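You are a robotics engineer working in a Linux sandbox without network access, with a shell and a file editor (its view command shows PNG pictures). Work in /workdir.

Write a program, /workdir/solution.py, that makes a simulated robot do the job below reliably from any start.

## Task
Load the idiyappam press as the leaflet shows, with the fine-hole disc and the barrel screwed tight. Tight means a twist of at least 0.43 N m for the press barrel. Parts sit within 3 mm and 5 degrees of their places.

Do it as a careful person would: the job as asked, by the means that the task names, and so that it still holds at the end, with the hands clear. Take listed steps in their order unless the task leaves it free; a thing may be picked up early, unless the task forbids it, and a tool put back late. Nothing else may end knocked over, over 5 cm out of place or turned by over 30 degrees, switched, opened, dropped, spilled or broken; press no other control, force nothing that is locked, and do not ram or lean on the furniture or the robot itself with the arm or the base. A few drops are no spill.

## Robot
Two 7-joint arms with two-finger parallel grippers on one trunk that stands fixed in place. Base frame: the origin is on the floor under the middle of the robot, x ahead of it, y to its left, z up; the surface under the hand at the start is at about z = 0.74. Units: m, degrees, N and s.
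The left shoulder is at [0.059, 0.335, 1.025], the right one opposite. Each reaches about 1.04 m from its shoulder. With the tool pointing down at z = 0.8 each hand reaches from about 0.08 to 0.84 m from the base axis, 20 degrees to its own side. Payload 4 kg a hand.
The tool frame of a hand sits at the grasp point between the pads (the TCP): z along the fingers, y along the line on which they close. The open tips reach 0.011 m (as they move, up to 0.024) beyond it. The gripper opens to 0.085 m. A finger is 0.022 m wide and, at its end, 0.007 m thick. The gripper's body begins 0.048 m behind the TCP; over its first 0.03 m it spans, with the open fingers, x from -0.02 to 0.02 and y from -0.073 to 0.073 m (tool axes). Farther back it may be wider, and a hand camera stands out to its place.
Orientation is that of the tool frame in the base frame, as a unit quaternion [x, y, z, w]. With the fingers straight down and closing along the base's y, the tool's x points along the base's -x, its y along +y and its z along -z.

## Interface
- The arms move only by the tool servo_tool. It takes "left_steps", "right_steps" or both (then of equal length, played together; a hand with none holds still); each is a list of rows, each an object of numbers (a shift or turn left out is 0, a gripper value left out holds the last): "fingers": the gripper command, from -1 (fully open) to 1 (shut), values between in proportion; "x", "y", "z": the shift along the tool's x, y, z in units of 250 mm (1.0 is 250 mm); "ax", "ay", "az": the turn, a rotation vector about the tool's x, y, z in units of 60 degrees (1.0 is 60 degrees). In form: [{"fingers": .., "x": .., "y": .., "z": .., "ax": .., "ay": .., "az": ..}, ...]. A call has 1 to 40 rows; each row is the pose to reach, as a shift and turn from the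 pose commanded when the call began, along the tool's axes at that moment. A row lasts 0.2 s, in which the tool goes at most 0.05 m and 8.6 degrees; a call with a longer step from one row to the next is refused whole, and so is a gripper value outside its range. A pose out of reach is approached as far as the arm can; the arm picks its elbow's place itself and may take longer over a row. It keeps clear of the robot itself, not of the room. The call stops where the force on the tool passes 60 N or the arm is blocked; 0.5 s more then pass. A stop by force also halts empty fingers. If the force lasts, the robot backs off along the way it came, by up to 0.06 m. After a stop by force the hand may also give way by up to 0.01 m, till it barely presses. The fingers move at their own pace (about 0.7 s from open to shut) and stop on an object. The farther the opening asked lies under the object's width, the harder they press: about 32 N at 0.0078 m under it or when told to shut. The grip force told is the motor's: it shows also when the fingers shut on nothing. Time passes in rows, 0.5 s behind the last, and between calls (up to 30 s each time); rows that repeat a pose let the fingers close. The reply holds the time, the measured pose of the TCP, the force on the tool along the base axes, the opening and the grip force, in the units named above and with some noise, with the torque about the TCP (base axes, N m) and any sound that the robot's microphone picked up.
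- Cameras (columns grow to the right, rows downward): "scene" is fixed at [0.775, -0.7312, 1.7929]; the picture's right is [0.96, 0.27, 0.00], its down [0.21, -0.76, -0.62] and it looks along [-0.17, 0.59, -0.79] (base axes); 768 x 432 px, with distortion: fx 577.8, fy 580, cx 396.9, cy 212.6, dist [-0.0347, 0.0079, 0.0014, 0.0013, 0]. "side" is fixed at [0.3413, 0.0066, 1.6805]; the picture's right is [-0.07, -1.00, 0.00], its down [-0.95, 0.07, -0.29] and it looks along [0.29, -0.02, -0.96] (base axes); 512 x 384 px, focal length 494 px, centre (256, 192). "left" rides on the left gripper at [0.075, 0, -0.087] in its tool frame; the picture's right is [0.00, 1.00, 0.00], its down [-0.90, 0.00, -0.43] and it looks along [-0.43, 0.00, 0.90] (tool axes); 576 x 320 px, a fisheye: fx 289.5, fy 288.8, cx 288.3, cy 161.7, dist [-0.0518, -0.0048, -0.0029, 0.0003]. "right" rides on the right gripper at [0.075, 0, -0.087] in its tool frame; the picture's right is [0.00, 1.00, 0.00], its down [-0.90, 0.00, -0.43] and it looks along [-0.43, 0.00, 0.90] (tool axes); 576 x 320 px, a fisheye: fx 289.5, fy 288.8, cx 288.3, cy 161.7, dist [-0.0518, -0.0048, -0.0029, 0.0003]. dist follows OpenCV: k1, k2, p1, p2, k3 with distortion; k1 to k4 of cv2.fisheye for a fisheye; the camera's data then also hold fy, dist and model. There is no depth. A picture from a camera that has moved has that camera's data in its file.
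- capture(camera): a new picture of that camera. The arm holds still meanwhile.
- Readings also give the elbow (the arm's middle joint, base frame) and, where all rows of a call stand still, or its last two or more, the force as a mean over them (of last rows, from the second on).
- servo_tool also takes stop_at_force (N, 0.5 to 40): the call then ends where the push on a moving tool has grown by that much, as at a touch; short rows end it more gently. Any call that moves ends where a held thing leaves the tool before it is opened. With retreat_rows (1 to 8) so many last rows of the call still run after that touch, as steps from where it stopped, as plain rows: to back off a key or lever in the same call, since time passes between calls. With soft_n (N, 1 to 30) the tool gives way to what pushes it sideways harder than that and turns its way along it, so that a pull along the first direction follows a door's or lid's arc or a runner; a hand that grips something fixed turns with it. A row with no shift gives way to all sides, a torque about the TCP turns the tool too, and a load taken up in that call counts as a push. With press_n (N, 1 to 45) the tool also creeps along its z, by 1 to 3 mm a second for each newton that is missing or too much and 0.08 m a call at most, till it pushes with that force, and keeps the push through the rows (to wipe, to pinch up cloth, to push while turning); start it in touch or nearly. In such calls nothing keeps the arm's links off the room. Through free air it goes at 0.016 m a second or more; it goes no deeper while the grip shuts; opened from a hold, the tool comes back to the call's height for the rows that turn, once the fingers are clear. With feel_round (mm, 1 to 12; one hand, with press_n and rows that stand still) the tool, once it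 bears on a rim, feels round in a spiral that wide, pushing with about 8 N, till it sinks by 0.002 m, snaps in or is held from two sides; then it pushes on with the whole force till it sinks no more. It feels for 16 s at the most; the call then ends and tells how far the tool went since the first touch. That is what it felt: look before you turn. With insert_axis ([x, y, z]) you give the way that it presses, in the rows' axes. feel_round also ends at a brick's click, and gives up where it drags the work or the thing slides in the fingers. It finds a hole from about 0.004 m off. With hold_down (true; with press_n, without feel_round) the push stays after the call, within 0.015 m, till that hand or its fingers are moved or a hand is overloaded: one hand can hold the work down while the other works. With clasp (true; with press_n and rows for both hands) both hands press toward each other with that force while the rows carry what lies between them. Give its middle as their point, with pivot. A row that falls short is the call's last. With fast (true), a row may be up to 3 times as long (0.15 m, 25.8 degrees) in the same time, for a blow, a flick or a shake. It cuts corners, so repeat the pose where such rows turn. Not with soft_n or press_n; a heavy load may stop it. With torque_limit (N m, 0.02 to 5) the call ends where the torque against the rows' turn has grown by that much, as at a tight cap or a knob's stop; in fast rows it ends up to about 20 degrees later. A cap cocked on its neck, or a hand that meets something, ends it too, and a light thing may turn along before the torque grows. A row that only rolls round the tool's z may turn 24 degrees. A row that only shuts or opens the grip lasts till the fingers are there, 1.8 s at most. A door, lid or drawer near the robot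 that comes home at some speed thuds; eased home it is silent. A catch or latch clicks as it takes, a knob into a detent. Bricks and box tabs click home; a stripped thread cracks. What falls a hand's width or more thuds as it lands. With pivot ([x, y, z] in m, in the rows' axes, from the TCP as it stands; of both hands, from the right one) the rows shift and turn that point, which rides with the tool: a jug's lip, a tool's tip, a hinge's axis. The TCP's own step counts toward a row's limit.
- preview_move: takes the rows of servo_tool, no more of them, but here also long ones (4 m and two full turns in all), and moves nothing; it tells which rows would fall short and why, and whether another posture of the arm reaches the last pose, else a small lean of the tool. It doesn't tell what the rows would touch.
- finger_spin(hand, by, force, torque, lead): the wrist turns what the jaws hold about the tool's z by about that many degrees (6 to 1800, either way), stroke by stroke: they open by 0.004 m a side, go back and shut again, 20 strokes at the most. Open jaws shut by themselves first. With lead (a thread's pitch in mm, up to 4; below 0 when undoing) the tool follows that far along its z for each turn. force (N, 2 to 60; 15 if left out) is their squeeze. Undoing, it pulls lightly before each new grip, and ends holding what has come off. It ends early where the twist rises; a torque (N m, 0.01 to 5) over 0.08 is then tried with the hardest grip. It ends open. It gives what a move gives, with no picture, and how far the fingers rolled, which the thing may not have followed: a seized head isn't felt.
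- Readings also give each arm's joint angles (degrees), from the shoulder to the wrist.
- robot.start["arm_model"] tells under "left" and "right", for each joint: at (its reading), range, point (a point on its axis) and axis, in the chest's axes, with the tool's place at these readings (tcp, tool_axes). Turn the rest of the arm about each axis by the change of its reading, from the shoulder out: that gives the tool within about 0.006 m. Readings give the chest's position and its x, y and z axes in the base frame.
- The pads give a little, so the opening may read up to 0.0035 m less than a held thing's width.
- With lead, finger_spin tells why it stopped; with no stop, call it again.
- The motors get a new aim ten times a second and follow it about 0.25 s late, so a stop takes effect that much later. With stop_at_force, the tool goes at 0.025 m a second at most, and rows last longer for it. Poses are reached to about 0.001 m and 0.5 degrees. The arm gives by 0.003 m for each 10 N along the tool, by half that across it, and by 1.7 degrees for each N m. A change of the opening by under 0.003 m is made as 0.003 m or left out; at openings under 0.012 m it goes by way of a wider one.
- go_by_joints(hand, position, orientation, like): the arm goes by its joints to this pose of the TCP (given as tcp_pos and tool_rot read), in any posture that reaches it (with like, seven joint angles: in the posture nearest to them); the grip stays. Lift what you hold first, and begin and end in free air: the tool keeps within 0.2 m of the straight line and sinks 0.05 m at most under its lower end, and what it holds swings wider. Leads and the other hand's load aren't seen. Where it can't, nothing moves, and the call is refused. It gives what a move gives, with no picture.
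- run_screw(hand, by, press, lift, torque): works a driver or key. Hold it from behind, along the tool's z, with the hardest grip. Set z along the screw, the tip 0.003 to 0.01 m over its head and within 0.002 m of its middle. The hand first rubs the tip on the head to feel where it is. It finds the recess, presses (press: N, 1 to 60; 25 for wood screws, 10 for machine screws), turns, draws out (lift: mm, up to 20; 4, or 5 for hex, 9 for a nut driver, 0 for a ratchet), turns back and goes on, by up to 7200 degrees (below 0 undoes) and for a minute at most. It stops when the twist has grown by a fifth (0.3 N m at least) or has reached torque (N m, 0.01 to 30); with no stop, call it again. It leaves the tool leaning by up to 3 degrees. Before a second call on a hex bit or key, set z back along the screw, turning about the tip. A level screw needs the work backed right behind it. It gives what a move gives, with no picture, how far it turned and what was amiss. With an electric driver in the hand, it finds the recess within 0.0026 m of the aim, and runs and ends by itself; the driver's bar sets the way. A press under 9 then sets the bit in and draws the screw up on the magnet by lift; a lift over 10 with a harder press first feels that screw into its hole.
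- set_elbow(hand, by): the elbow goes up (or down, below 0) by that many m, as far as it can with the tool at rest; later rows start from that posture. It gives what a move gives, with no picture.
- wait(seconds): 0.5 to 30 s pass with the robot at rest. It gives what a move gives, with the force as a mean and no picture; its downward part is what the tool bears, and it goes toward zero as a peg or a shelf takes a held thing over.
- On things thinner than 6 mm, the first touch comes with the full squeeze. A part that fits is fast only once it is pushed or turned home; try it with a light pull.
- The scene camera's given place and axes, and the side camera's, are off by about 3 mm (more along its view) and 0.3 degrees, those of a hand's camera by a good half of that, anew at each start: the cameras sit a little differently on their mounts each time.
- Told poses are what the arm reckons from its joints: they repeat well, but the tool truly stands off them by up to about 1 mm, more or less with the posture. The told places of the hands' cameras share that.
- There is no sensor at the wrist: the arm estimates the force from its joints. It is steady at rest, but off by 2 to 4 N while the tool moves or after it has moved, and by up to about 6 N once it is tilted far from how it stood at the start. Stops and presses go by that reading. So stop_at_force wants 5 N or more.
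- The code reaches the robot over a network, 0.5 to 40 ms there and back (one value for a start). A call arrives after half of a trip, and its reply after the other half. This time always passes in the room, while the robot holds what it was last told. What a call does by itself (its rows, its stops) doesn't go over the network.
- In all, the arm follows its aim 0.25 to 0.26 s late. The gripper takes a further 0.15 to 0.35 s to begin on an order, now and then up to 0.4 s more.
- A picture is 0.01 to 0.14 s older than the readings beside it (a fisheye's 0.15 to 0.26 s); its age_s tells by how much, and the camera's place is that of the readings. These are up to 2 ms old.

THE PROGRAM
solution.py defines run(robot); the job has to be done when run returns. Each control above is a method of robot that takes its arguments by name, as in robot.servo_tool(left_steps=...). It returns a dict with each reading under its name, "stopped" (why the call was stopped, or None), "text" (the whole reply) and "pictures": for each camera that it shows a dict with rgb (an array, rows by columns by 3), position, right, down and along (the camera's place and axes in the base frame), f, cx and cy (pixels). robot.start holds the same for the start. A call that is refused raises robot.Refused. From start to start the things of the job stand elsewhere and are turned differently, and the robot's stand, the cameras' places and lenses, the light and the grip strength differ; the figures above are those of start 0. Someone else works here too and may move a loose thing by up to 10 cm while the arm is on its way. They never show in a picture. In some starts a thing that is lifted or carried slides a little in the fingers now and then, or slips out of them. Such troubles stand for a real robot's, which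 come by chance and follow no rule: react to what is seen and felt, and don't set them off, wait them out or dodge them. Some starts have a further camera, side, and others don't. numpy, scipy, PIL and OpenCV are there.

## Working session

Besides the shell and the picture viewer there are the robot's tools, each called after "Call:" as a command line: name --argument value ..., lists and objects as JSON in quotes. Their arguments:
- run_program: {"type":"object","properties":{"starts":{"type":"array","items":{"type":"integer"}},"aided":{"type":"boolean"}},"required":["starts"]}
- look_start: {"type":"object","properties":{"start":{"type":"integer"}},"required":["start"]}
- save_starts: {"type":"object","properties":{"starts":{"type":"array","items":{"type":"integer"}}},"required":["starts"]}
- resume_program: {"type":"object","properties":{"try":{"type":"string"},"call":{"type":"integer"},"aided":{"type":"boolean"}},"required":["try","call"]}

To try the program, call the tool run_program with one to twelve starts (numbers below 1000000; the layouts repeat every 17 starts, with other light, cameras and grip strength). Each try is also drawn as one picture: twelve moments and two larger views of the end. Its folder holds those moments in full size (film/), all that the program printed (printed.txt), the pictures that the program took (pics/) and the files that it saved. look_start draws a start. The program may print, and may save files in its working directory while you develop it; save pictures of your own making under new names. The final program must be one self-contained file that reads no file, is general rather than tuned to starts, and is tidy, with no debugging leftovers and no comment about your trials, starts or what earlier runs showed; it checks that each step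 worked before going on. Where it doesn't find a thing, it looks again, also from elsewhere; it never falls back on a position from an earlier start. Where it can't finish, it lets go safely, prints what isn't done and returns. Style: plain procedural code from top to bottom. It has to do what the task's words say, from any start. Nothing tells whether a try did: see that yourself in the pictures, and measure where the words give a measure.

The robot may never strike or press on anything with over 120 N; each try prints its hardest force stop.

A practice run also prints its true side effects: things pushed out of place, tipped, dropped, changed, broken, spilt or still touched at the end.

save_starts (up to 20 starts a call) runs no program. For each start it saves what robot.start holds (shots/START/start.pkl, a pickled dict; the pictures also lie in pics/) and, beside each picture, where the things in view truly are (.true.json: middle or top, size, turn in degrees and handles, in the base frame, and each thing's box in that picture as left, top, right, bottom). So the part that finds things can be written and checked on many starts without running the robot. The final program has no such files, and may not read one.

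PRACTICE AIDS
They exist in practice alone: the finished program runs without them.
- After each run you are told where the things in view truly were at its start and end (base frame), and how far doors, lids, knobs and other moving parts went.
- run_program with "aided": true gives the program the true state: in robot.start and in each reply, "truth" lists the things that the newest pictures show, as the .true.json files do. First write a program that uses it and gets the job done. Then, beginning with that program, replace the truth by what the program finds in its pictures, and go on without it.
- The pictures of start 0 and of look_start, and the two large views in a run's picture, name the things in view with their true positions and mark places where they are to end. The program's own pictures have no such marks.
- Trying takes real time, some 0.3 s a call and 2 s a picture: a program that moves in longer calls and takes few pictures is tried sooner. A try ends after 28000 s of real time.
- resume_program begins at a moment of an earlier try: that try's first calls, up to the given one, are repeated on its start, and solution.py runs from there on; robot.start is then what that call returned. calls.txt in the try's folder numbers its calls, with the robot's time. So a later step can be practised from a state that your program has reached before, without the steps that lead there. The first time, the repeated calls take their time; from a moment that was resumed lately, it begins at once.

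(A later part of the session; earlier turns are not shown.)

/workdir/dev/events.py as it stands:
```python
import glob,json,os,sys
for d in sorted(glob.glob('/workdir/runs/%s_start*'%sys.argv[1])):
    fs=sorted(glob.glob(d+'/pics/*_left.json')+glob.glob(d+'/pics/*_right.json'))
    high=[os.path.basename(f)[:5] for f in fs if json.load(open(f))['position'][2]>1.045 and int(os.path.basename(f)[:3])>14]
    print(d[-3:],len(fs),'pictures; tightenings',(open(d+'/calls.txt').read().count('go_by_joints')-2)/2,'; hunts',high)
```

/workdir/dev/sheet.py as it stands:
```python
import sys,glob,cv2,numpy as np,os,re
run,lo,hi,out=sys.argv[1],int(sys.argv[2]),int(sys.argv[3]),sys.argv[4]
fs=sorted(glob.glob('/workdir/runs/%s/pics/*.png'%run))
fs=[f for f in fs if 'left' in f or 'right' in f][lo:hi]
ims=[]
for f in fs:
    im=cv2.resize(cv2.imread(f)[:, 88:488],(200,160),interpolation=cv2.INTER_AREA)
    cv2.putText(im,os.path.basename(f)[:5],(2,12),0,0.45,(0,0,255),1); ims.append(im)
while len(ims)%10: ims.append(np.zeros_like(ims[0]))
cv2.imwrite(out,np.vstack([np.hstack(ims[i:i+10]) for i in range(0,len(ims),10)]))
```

View /workdir/dev/s261.png

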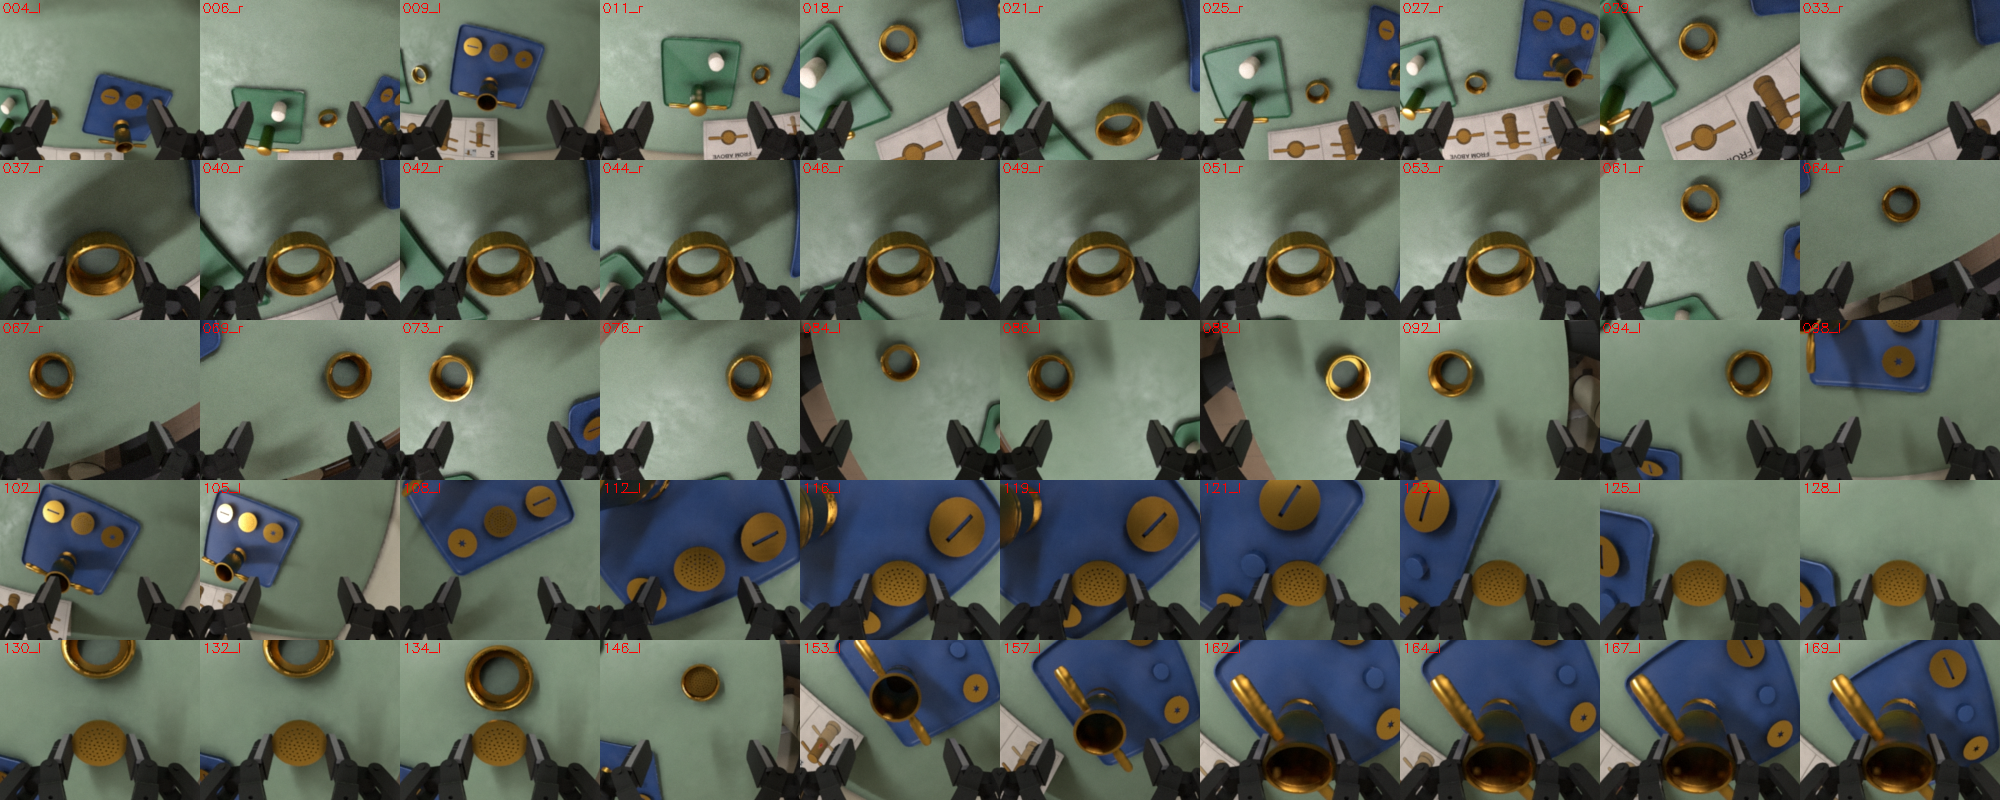

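View /workdir/dev/s269_270.png

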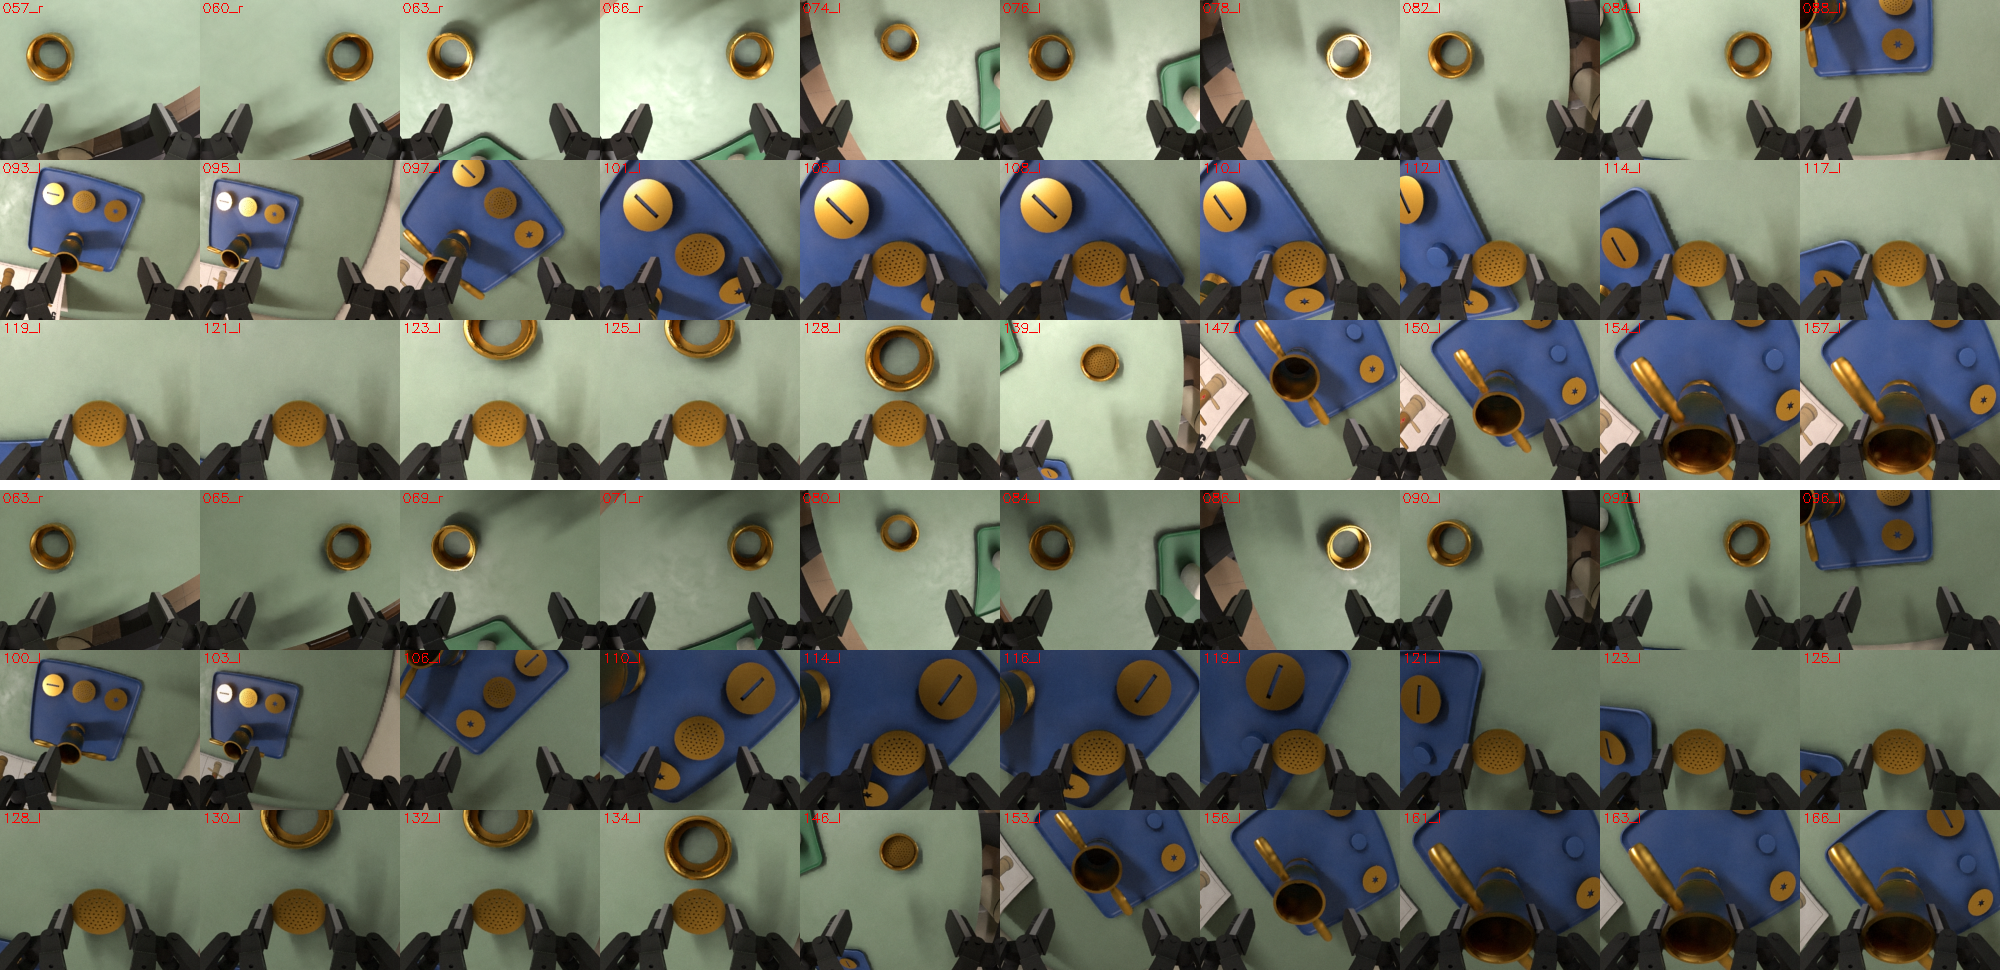

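```bash
cd /workdir; cmp solution.py dev/final_082.py && echo same
```

```text
same
```

Call:
run_program --starts '[272,273,274,275,276,277,278,279,280,281,282,283]'

```text
start 272: the program ran to its end; ended at 521 s after 373 calls; force stops 0; side effects: none; picture: runs/083_start272/film.png
truly, at the start (base frame, m): press ring middle [0.661, 0.002, 0.751], turned -84.0 degrees; fine-hole disc middle [0.603, 0.219, 0.757], turned -95.0 degrees; dough roll middle [0.621, -0.192, 0.77], turned -91.0 degrees; press plunger middle [0.72, -0.233, 0.795], turned -91.0 degrees; press barrel middle [0.707, 0.21, 0.791], turned -95.0 degrees; star disc middle [0.609, 0.289, 0.757], turned -95.0 degrees; slot disc middle [0.597, 0.149, 0.757], turned -95.0 degrees; green tray middle [0.675, -0.233, 0.745], turned -91.0 degrees; blue tray middle [0.658, 0.214, 0.748], turned -95.0 degrees
truly, at the end (base frame, m): press ring middle [0.463, -0.015, 0.751], turned 135.0 degrees; fine-hole disc middle [0.463, -0.016, 0.745], turned 158.0 degrees; dough roll middle [0.463, -0.015, 0.772], turned -93.0 degrees; press plunger middle [0.463, -0.015, 0.849], turned -61.0 degrees; press barrel middle [0.463, -0.015, 0.794], turned 118.0 degrees; star disc middle [0.609, 0.288, 0.757], turned -95.0 degrees; slot disc middle [0.597, 0.149, 0.757], turned -95.0 degrees; blue tray middle [0.658, 0.214, 0.748], turned -95.0 degrees; green tray middle [0.675, -0.233, 0.745], turned -91.0 degrees
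The barrel is tight, at a twist of 0.76 N m.
The press is loaded.

start 273: the program ran to its end; ended at 519 s after 373 calls; force stops 0; side effects: none; picture: runs/083_start273/film.png
truly, at the start (base frame, m): press ring middle [0.598, -0.039, 0.751], turned -112.0 degrees; fine-hole disc middle [0.551, 0.213, 0.757], turned -95.0 degrees; dough roll middle [0.561, -0.189, 0.77], turned -102.0 degrees; press plunger middle [0.65, -0.248, 0.795], turned -102.0 degrees; press barrel middle [0.656, 0.203, 0.791], turned -95.0 degrees; green tray middle [0.606, -0.239, 0.745], turned -102.0 degrees; star disc middle [0.557, 0.282, 0.757], turned -95.0 degrees; slot disc middle [0.545, 0.143, 0.757], turned -95.0 degrees; blue tray middle [0.606, 0.208, 0.748], turned -95.0 degrees; leaflet middle [0.856, -0.051, 0.873], turned -91.0 degrees
truly, at the end (base frame, m): press ring middle [0.47, -0.009, 0.751], turned 109.0 degrees; fine-hole disc middle [0.469, -0.009, 0.745], turned 159.0 degrees; dough roll middle [0.471, -0.008, 0.772], turned -97.0 degrees; press plunger middle [0.47, -0.009, 0.849], turned -61.0 degrees; press barrel middle [0.47, -0.009, 0.794], turned 118.0 degrees; star disc middle [0.558, 0.282, 0.757], turned -95.0 degrees; slot disc middle [0.545, 0.143, 0.757], turned -95.0 degrees; green tray middle [0.606, -0.239, 0.745], turned -102.0 degrees; blue tray middle [0.606, 0.208, 0.748], turned -95.0 degrees
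The barrel is tight, at a twist of 0.76 N m.
The press is loaded.

start 274: the program ran to its end; ended at 606 s after 444 calls; force stops 0; side effects: none; picture: runs/083_start274/film.png
truly, at the start (base frame, m): press ring middle [0.597, 0.052, 0.751], turned -105.0 degrees; fine-hole disc middle [0.566, 0.242, 0.757], turned -91.0 degrees; dough roll middle [0.559, -0.142, 0.77], turned -92.0 degrees; press plunger middle [0.657, -0.186, 0.795], turned -92.0 degrees; press barrel middle [0.671, 0.24, 0.791], turned -91.0 degrees; green tray middle [0.612, -0.185, 0.745], turned -92.0 degrees; star disc middle [0.567, 0.312, 0.757], turned -91.0 degrees; slot disc middle [0.564, 0.172, 0.757], turned -91.0 degrees; blue tray middle [0.621, 0.241, 0.748], turned -91.0 degrees
truly, at the end (base frame, m): press ring middle [0.457, -0.01, 0.751], turned 114.0 degrees; fine-hole disc middle [0.457, -0.01, 0.745], turned 145.0 degrees; dough roll middle [0.457, -0.01, 0.772], turned -93.0 degrees; press plunger middle [0.457, -0.01, 0.849], turned -60.0 degrees; press barrel middle [0.457, -0.01, 0.794], turned 119.0 degrees; star disc middle [0.567, 0.312, 0.757], turned -91.0 degrees; slot disc middle [0.564, 0.172, 0.757], turned -91.0 degrees; blue tray middle [0.621, 0.241, 0.748], turned -91.0 degrees; green tray middle [0.612, -0.185, 0.745], turned -92.0 degrees
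The barrel is tight, at a twist of 1.00 N m.
The press is loaded.

start 275: the program ran to its end; ended at 541 s after 381 calls; force stops 0; side effects: none; picture: runs/083_start275/film.png
truly, at the start (base frame, m): press ring middle [0.652, -0.071, 0.751], turned -88.0 degrees; fine-hole disc middle [0.593, 0.16, 0.757], turned -88.0 degrees; dough roll middle [0.603, -0.259, 0.77], turned -95.0 degrees; press plunger middle [0.699, -0.308, 0.795], turned -95.0 degrees; press barrel middle [0.698, 0.163, 0.791], turned -88.0 degrees; star disc middle [0.59, 0.23, 0.757], turned -88.0 degrees; slot disc middle [0.595, 0.09, 0.757], turned -88.0 degrees; blue tray middle [0.648, 0.162, 0.748], turned -88.0 degrees; green tray middle [0.654, -0.304, 0.745], turned -95.0 degrees
truly, at the end (base frame, m): press ring middle [0.454, -0.003, 0.751], turned 135.0 degrees; fine-hole disc middle [0.454, -0.003, 0.745], turned 161.0 degrees; dough roll middle [0.455, -0.002, 0.772], turned -93.0 degrees; press plunger middle [0.454, -0.004, 0.849], turned -61.0 degrees; press barrel middle [0.454, -0.003, 0.794], turned 118.0 degrees; star disc middle [0.591, 0.23, 0.757], turned -88.0 degrees; green tray middle [0.654, -0.304, 0.745], turned -95.0 degrees; blue tray middle [0.648, 0.162, 0.748], turned -88.0 degrees; slot disc middle [0.595, 0.09, 0.757], turned -88.0 degrees
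The barrel is tight, at a twist of 0.78 N m.
The press is loaded.

start 276: the program ran to its end; ended at 537 s after 376 calls; force stops 0; side effects: none; picture: runs/083_start276/film.png
truly, at the start (base frame, m): press ring middle [0.645, 0.004, 0.751], turned -89.0 degrees; fine-hole disc middle [0.602, 0.178, 0.757], turned -80.0 degrees; dough roll middle [0.603, -0.19, 0.77], turned -88.0 degrees; press plunger middle [0.704, -0.226, 0.795], turned -88.0 degrees; press barrel middle [0.705, 0.196, 0.791], turned -80.0 degrees; green tray middle [0.659, -0.228, 0.745], turned -88.0 degrees; star disc middle [0.59, 0.247, 0.757], turned -80.0 degrees; slot disc middle [0.614, 0.109, 0.757], turned -80.0 degrees; blue tray middle [0.656, 0.187, 0.748], turned -80.0 degrees
truly, at the end (base frame, m): press ring middle [0.453, 0.001, 0.751], turned 136.0 degrees; fine-hole disc middle [0.453, 0.001, 0.745], turned 163.0 degrees; dough roll middle [0.451, 0.0, 0.772], turned -97.0 degrees; press plunger middle [0.453, 0.002, 0.849], turned -60.0 degrees; press barrel middle [0.453, 0.001, 0.794], turned 119.0 degrees; star disc middle [0.59, 0.247, 0.757], turned -80.0 degrees; green tray middle [0.659, -0.228, 0.745], turned -88.0 degrees; blue tray middle [0.656, 0.187, 0.748], turned -80.0 degrees; slot disc middle [0.614, 0.109, 0.757], turned -80.0 degrees
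The barrel is tight, at a twist of 1.07 N m.
The press is loaded.

start 277: the program ran to its end; ended at 579 s after 409 calls; force stops 0; side effects: none; picture: runs/083_start277/film.png
truly, at the start (base frame, m): press ring middle [0.645, 0.0, 0.751], turned -82.0 degrees; fine-hole disc middle [0.596, 0.191, 0.757], turned -76.0 degrees; dough roll middle [0.612, -0.196, 0.77], turned -88.0 degrees; press plunger middle [0.714, -0.232, 0.795], turned -88.0 degrees; press barrel middle [0.698, 0.216, 0.791], turned -76.0 degrees; star disc middle [0.579, 0.259, 0.757], turned -76.0 degrees; slot disc middle [0.613, 0.123, 0.757], turned -76.0 degrees; blue tray middle [0.649, 0.204, 0.748], turned -76.0 degrees; green tray middle [0.669, -0.234, 0.745], turned -88.0 degrees
truly, at the end (base frame, m): press ring middle [0.454, -0.013, 0.751], turned 137.0 degrees; fine-hole disc middle [0.453, -0.013, 0.745], turned 155.0 degrees; dough roll middle [0.454, -0.011, 0.772], turned -93.0 degrees; press plunger middle [0.453, -0.014, 0.849], turned -63.0 degrees; press barrel middle [0.454, -0.013, 0.794], turned 115.0 degrees; star disc middle [0.579, 0.259, 0.757], turned -76.0 degrees; blue tray middle [0.649, 0.204, 0.748], turned -76.0 degrees; slot disc middle [0.613, 0.123, 0.757], turned -76.0 degrees; green tray middle [0.669, -0.234, 0.745], turned -88.0 degrees
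The barrel is tight, at a twist of 0.78 N m.
The press is loaded.

start 278: the program ran to its end; ended at 556 s after 396 calls; force stops 0; side effects: none; picture: runs/083_start278/film.png
truly, at the start (base frame, m): press ring middle [0.711, -0.038, 0.751], turned -109.0 degrees; fine-hole disc middle [0.649, 0.216, 0.757], turned -105.0 degrees; dough roll middle [0.668, -0.18, 0.77], turned -93.0 degrees; press plunger middle [0.765, -0.226, 0.795], turned -93.0 degrees; press barrel middle [0.751, 0.189, 0.791], turned -105.0 degrees; green tray middle [0.72, -0.223, 0.745], turned -93.0 degrees; slot disc middle [0.631, 0.149, 0.757], turned -105.0 degrees; star disc middle [0.668, 0.284, 0.757], turned -105.0 degrees; blue tray middle [0.703, 0.202, 0.748], turned -105.0 degrees
truly, at the end (base frame, m): press ring middle [0.45, -0.002, 0.751], turned 114.0 degrees; fine-hole disc middle [0.45, -0.001, 0.745], turned 161.0 degrees; dough roll middle [0.449, -0.002, 0.772], turned -93.0 degrees; press plunger middle [0.45, -0.002, 0.849], turned -59.0 degrees; press barrel middle [0.45, -0.002, 0.794], turned 119.0 degrees; star disc middle [0.668, 0.284, 0.757], turned -105.0 degrees; slot disc middle [0.631, 0.149, 0.757], turned -105.0 degrees; blue tray middle [0.702, 0.202, 0.748], turned -105.0 degrees; green tray middle [0.72, -0.223, 0.745], turned -93.0 degrees
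The barrel is tight, at a twist of 0.95 N m.
The press is loaded.

start 279: the program ran to its end; ended at 598 s after 434 calls; force stops 0; side effects: none; picture: runs/083_start279/film.png
truly, at the start (base frame, m): press ring middle [0.577, -0.037, 0.751], turned -115.0 degrees; fine-hole disc middle [0.556, 0.187, 0.757], turned -87.0 degrees; dough roll middle [0.564, -0.188, 0.77], turned -100.0 degrees; press plunger middle [0.656, -0.244, 0.795], turned -100.0 degrees; press barrel middle [0.66, 0.192, 0.791], turned -87.0 degrees; slot disc middle [0.559, 0.117, 0.757], turned -87.0 degrees; star disc middle [0.552, 0.257, 0.757], turned -87.0 degrees; blue tray middle [0.61, 0.19, 0.748], turned -87.0 degrees; green tray middle [0.612, -0.237, 0.745], turned -100.0 degrees; leaflet middle [0.87, -0.032, 0.873], turned -91.0 degrees
truly, at the end (base frame, m): press ring middle [0.451, 0.002, 0.751], turned 106.0 degrees; fine-hole disc middle [0.451, 0.002, 0.745], turned 162.0 degrees; dough roll middle [0.453, 0.003, 0.772], turned -95.0 degrees; press plunger middle [0.451, 0.001, 0.849], turned -62.0 degrees; press barrel middle [0.451, 0.002, 0.794], turned 117.0 degrees; star disc middle [0.552, 0.257, 0.757], turned -87.0 degrees; green tray middle [0.612, -0.237, 0.745], turned -100.0 degrees; blue tray middle [0.61, 0.19, 0.748], turned -87.0 degrees; slot disc middle [0.559, 0.117, 0.757], turned -87.0 degrees
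The barrel is tight, at a twist of 0.81 N m.
The press is loaded.

start 280: the program ran to its end; ended at 532 s after 372 calls; force stops 0; side effects: none; picture: runs/083_start280/film.png
truly, at the start (base frame, m): press ring middle [0.66, -0.072, 0.751], turned -95.0 degrees; fine-hole disc middle [0.59, 0.14, 0.757], turned -97.0 degrees; dough roll middle [0.603, -0.249, 0.77], turned -91.0 degrees; press plunger middle [0.702, -0.29, 0.795], turned -91.0 degrees; press barrel middle [0.694, 0.128, 0.791], turned -97.0 degrees; green tray middle [0.657, -0.29, 0.745], turned -91.0 degrees; slot disc middle [0.581, 0.071, 0.757], turned -97.0 degrees; star disc middle [0.598, 0.21, 0.757], turned -97.0 degrees; blue tray middle [0.644, 0.134, 0.748], turned -97.0 degrees
truly, at the end (base frame, m): press ring middle [0.462, -0.011, 0.751], turned 135.0 degrees; fine-hole disc middle [0.462, -0.012, 0.745], turned 164.0 degrees; dough roll middle [0.462, -0.011, 0.772], turned -93.0 degrees; press plunger middle [0.462, -0.012, 0.849], turned -50.0 degrees; press barrel middle [0.462, -0.011, 0.794], turned 129.0 degrees; star disc middle [0.598, 0.21, 0.757], turned -97.0 degrees; green tray middle [0.657, -0.29, 0.745], turned -91.0 degrees; slot disc middle [0.581, 0.071, 0.757], turned -97.0 degrees; blue tray middle [0.644, 0.134, 0.748], turned -97.0 degrees
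The barrel is tight, at a twist of 0.85 N m.
The press is loaded.

start 281: the program ran to its end; ended at 572 s after 404 calls; force stops 0; side effects: none; picture: runs/083_start281/film.png
truly, at the start (base frame, m): press ring middle [0.652, 0.046, 0.751], turned -77.0 degrees; fine-hole disc middle [0.607, 0.253, 0.757], turned -86.0 degrees; dough roll middle [0.612, -0.149, 0.77], turned -101.0 degrees; press plunger middle [0.702, -0.208, 0.795], turned -101.0 degrees; press barrel middle [0.712, 0.261, 0.791], turned -86.0 degrees; star disc middle [0.602, 0.323, 0.757], turned -86.0 degrees; slot disc middle [0.613, 0.184, 0.757], turned -86.0 degrees; blue tray middle [0.662, 0.257, 0.748], turned -86.0 degrees; green tray middle [0.658, -0.199, 0.745], turned -101.0 degrees
truly, at the end (base frame, m): press ring middle [0.454, 0.0, 0.751], turned 148.0 degrees; fine-hole disc middle [0.454, -0.001, 0.745], turned 166.0 degrees; dough roll middle [0.452, -0.001, 0.772], turned -93.0 degrees; press plunger middle [0.454, -0.001, 0.849], turned -55.0 degrees; press barrel middle [0.454, 0.0, 0.794], turned 124.0 degrees; star disc middle [0.602, 0.323, 0.757], turned -86.0 degrees; slot disc middle [0.613, 0.184, 0.757], turned -86.0 degrees; blue tray middle [0.662, 0.258, 0.748], turned -86.0 degrees; green tray middle [0.658, -0.199, 0.745], turned -101.0 degrees
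The barrel is tight, at a twist of 0.93 N m.
The press is loaded.

start 282: the program ran to its end; ended at 543 s after 386 calls; force stops 0; side effects: none; picture: runs/083_start282/film.png
truly, at the start (base frame, m): press ring middle [0.696, -0.036, 0.751], turned -84.0 degrees; fine-hole disc middle [0.658, 0.185, 0.757], turned -83.0 degrees; dough roll middle [0.668, -0.196, 0.77], turned -91.0 degrees; press plunger middle [0.767, -0.237, 0.795], turned -91.0 degrees; press barrel middle [0.762, 0.198, 0.791], turned -83.0 degrees; star disc middle [0.649, 0.254, 0.757], turned -83.0 degrees; slot disc middle [0.666, 0.115, 0.757], turned -83.0 degrees; blue tray middle [0.712, 0.192, 0.748], turned -83.0 degrees; green tray middle [0.722, -0.236, 0.745], turned -91.0 degrees
truly, at the end (base frame, m): press ring middle [0.468, -0.017, 0.751], turned 137.0 degrees; fine-hole disc middle [0.467, -0.018, 0.745], turned 159.0 degrees; dough roll middle [0.467, -0.017, 0.772], turned -93.0 degrees; press plunger middle [0.468, -0.017, 0.849], turned -59.0 degrees; press barrel middle [0.468, -0.017, 0.794], turned 120.0 degrees; star disc middle [0.649, 0.254, 0.757], turned -83.0 degrees; slot disc middle [0.666, 0.115, 0.757], turned -83.0 degrees; green tray middle [0.722, -0.236, 0.745], turned -91.0 degrees; blue tray middle [0.712, 0.192, 0.748], turned -83.0 degrees
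The barrel is tight, at a twist of 0.88 N m.
The press is loaded.

start 283: the program ran to its end; ended at 526 s after 372 calls; force stops 0; side effects: none; picture: runs/083_start283/film.png
truly, at the start (base frame, m): press ring middle [0.661, -0.079, 0.751], turned -104.0 degrees; fine-hole disc middle [0.6, 0.117, 0.757], turned -77.0 degrees; dough roll middle [0.607, -0.247, 0.77], turned -89.0 degrees; press plunger middle [0.708, -0.285, 0.795], turned -89.0 degrees; press barrel middle [0.702, 0.141, 0.791], turned -77.0 degrees; green tray middle [0.663, -0.286, 0.745], turned -89.0 degrees; star disc middle [0.584, 0.185, 0.757], turned -77.0 degrees; slot disc middle [0.616, 0.049, 0.757], turned -77.0 degrees; blue tray middle [0.653, 0.129, 0.748], turned -77.0 degrees
truly, at the end (base frame, m): press ring middle [0.458, -0.002, 0.751], turned 114.0 degrees; fine-hole disc middle [0.457, -0.002, 0.745], turned 161.0 degrees; dough roll middle [0.457, -0.002, 0.772], turned -94.0 degrees; press plunger middle [0.458, -0.003, 0.849], turned -62.0 degrees; press barrel middle [0.458, -0.002, 0.794], turned 117.0 degrees; star disc middle [0.584, 0.185, 0.757], turned -77.0 degrees; green tray middle [0.663, -0.286, 0.745], turned -89.0 degrees; blue tray middle [0.653, 0.129, 0.748], turned -77.0 degrees; slot disc middle [0.616, 0.049, 0.757], turned -77.0 degrees
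The barrel is tight, at a twist of 0.71 N m.
The press is loaded.
```

```bash
cd /workdir; python dev/events.py 083
```

```text
272 92 pictures; tightenings 1.0 ; hunts []
273 91 pictures; tightenings 1.0 ; hunts []
274 110 pictures; tightenings 1.0 ; hunts ['025_l', '027_l', '131_l', '133_l', '166_l', '168_l']
275 95 pictures; tightenings 1.0 ; hunts []
276 90 pictures; tightenings 1.0 ; hunts []
277 101 pictures; tightenings 1.0 ; hunts ['079_l', '081_l']
278 101 pictures; tightenings 1.0 ; hunts ['015_l', '017_r']
279 104 pictures; tightenings 1.0 ; hunts ['102_l', '104_l', '370_r', '372_r']
280 95 pictures; tightenings 1.0 ; hunts []
281 102 pictures; tightenings 1.0 ; hunts ['075_l', '077_l']
282 98 pictures; tightenings 1.0 ; hunts []
283 93 pictures; tightenings 1.0 ; hunts []
```

```bash
cd /workdir; python dev/sheet.py 083_start274 4 64 dev/s274.png; python dev/sheet.py 083_start277 18 48 dev/a.png; python dev/sheet.py 083_start281 16 46 dev/b.png; python dev/sheet.py 083_start279 22 42 dev/c.png;  python dev/sheet.py 083_start279 64 104 dev/d.png; python - <<'E'
import cv2,numpy as np
def st(fs,out):
    ims=[]
    for f in fs:
        a=cv2.imread('/workdir/dev/'+f); ims+=[a,np.full((10,a.shape[1],3),255,np.uint8)]
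    cv2.imwrite('/workdir/dev/'+out,np.vstack(ims))
st(['a.png','b.png'],'s277_281.png'); st(['c.png','d.png'],'s279.png')
E
```

```text
(no output)
```

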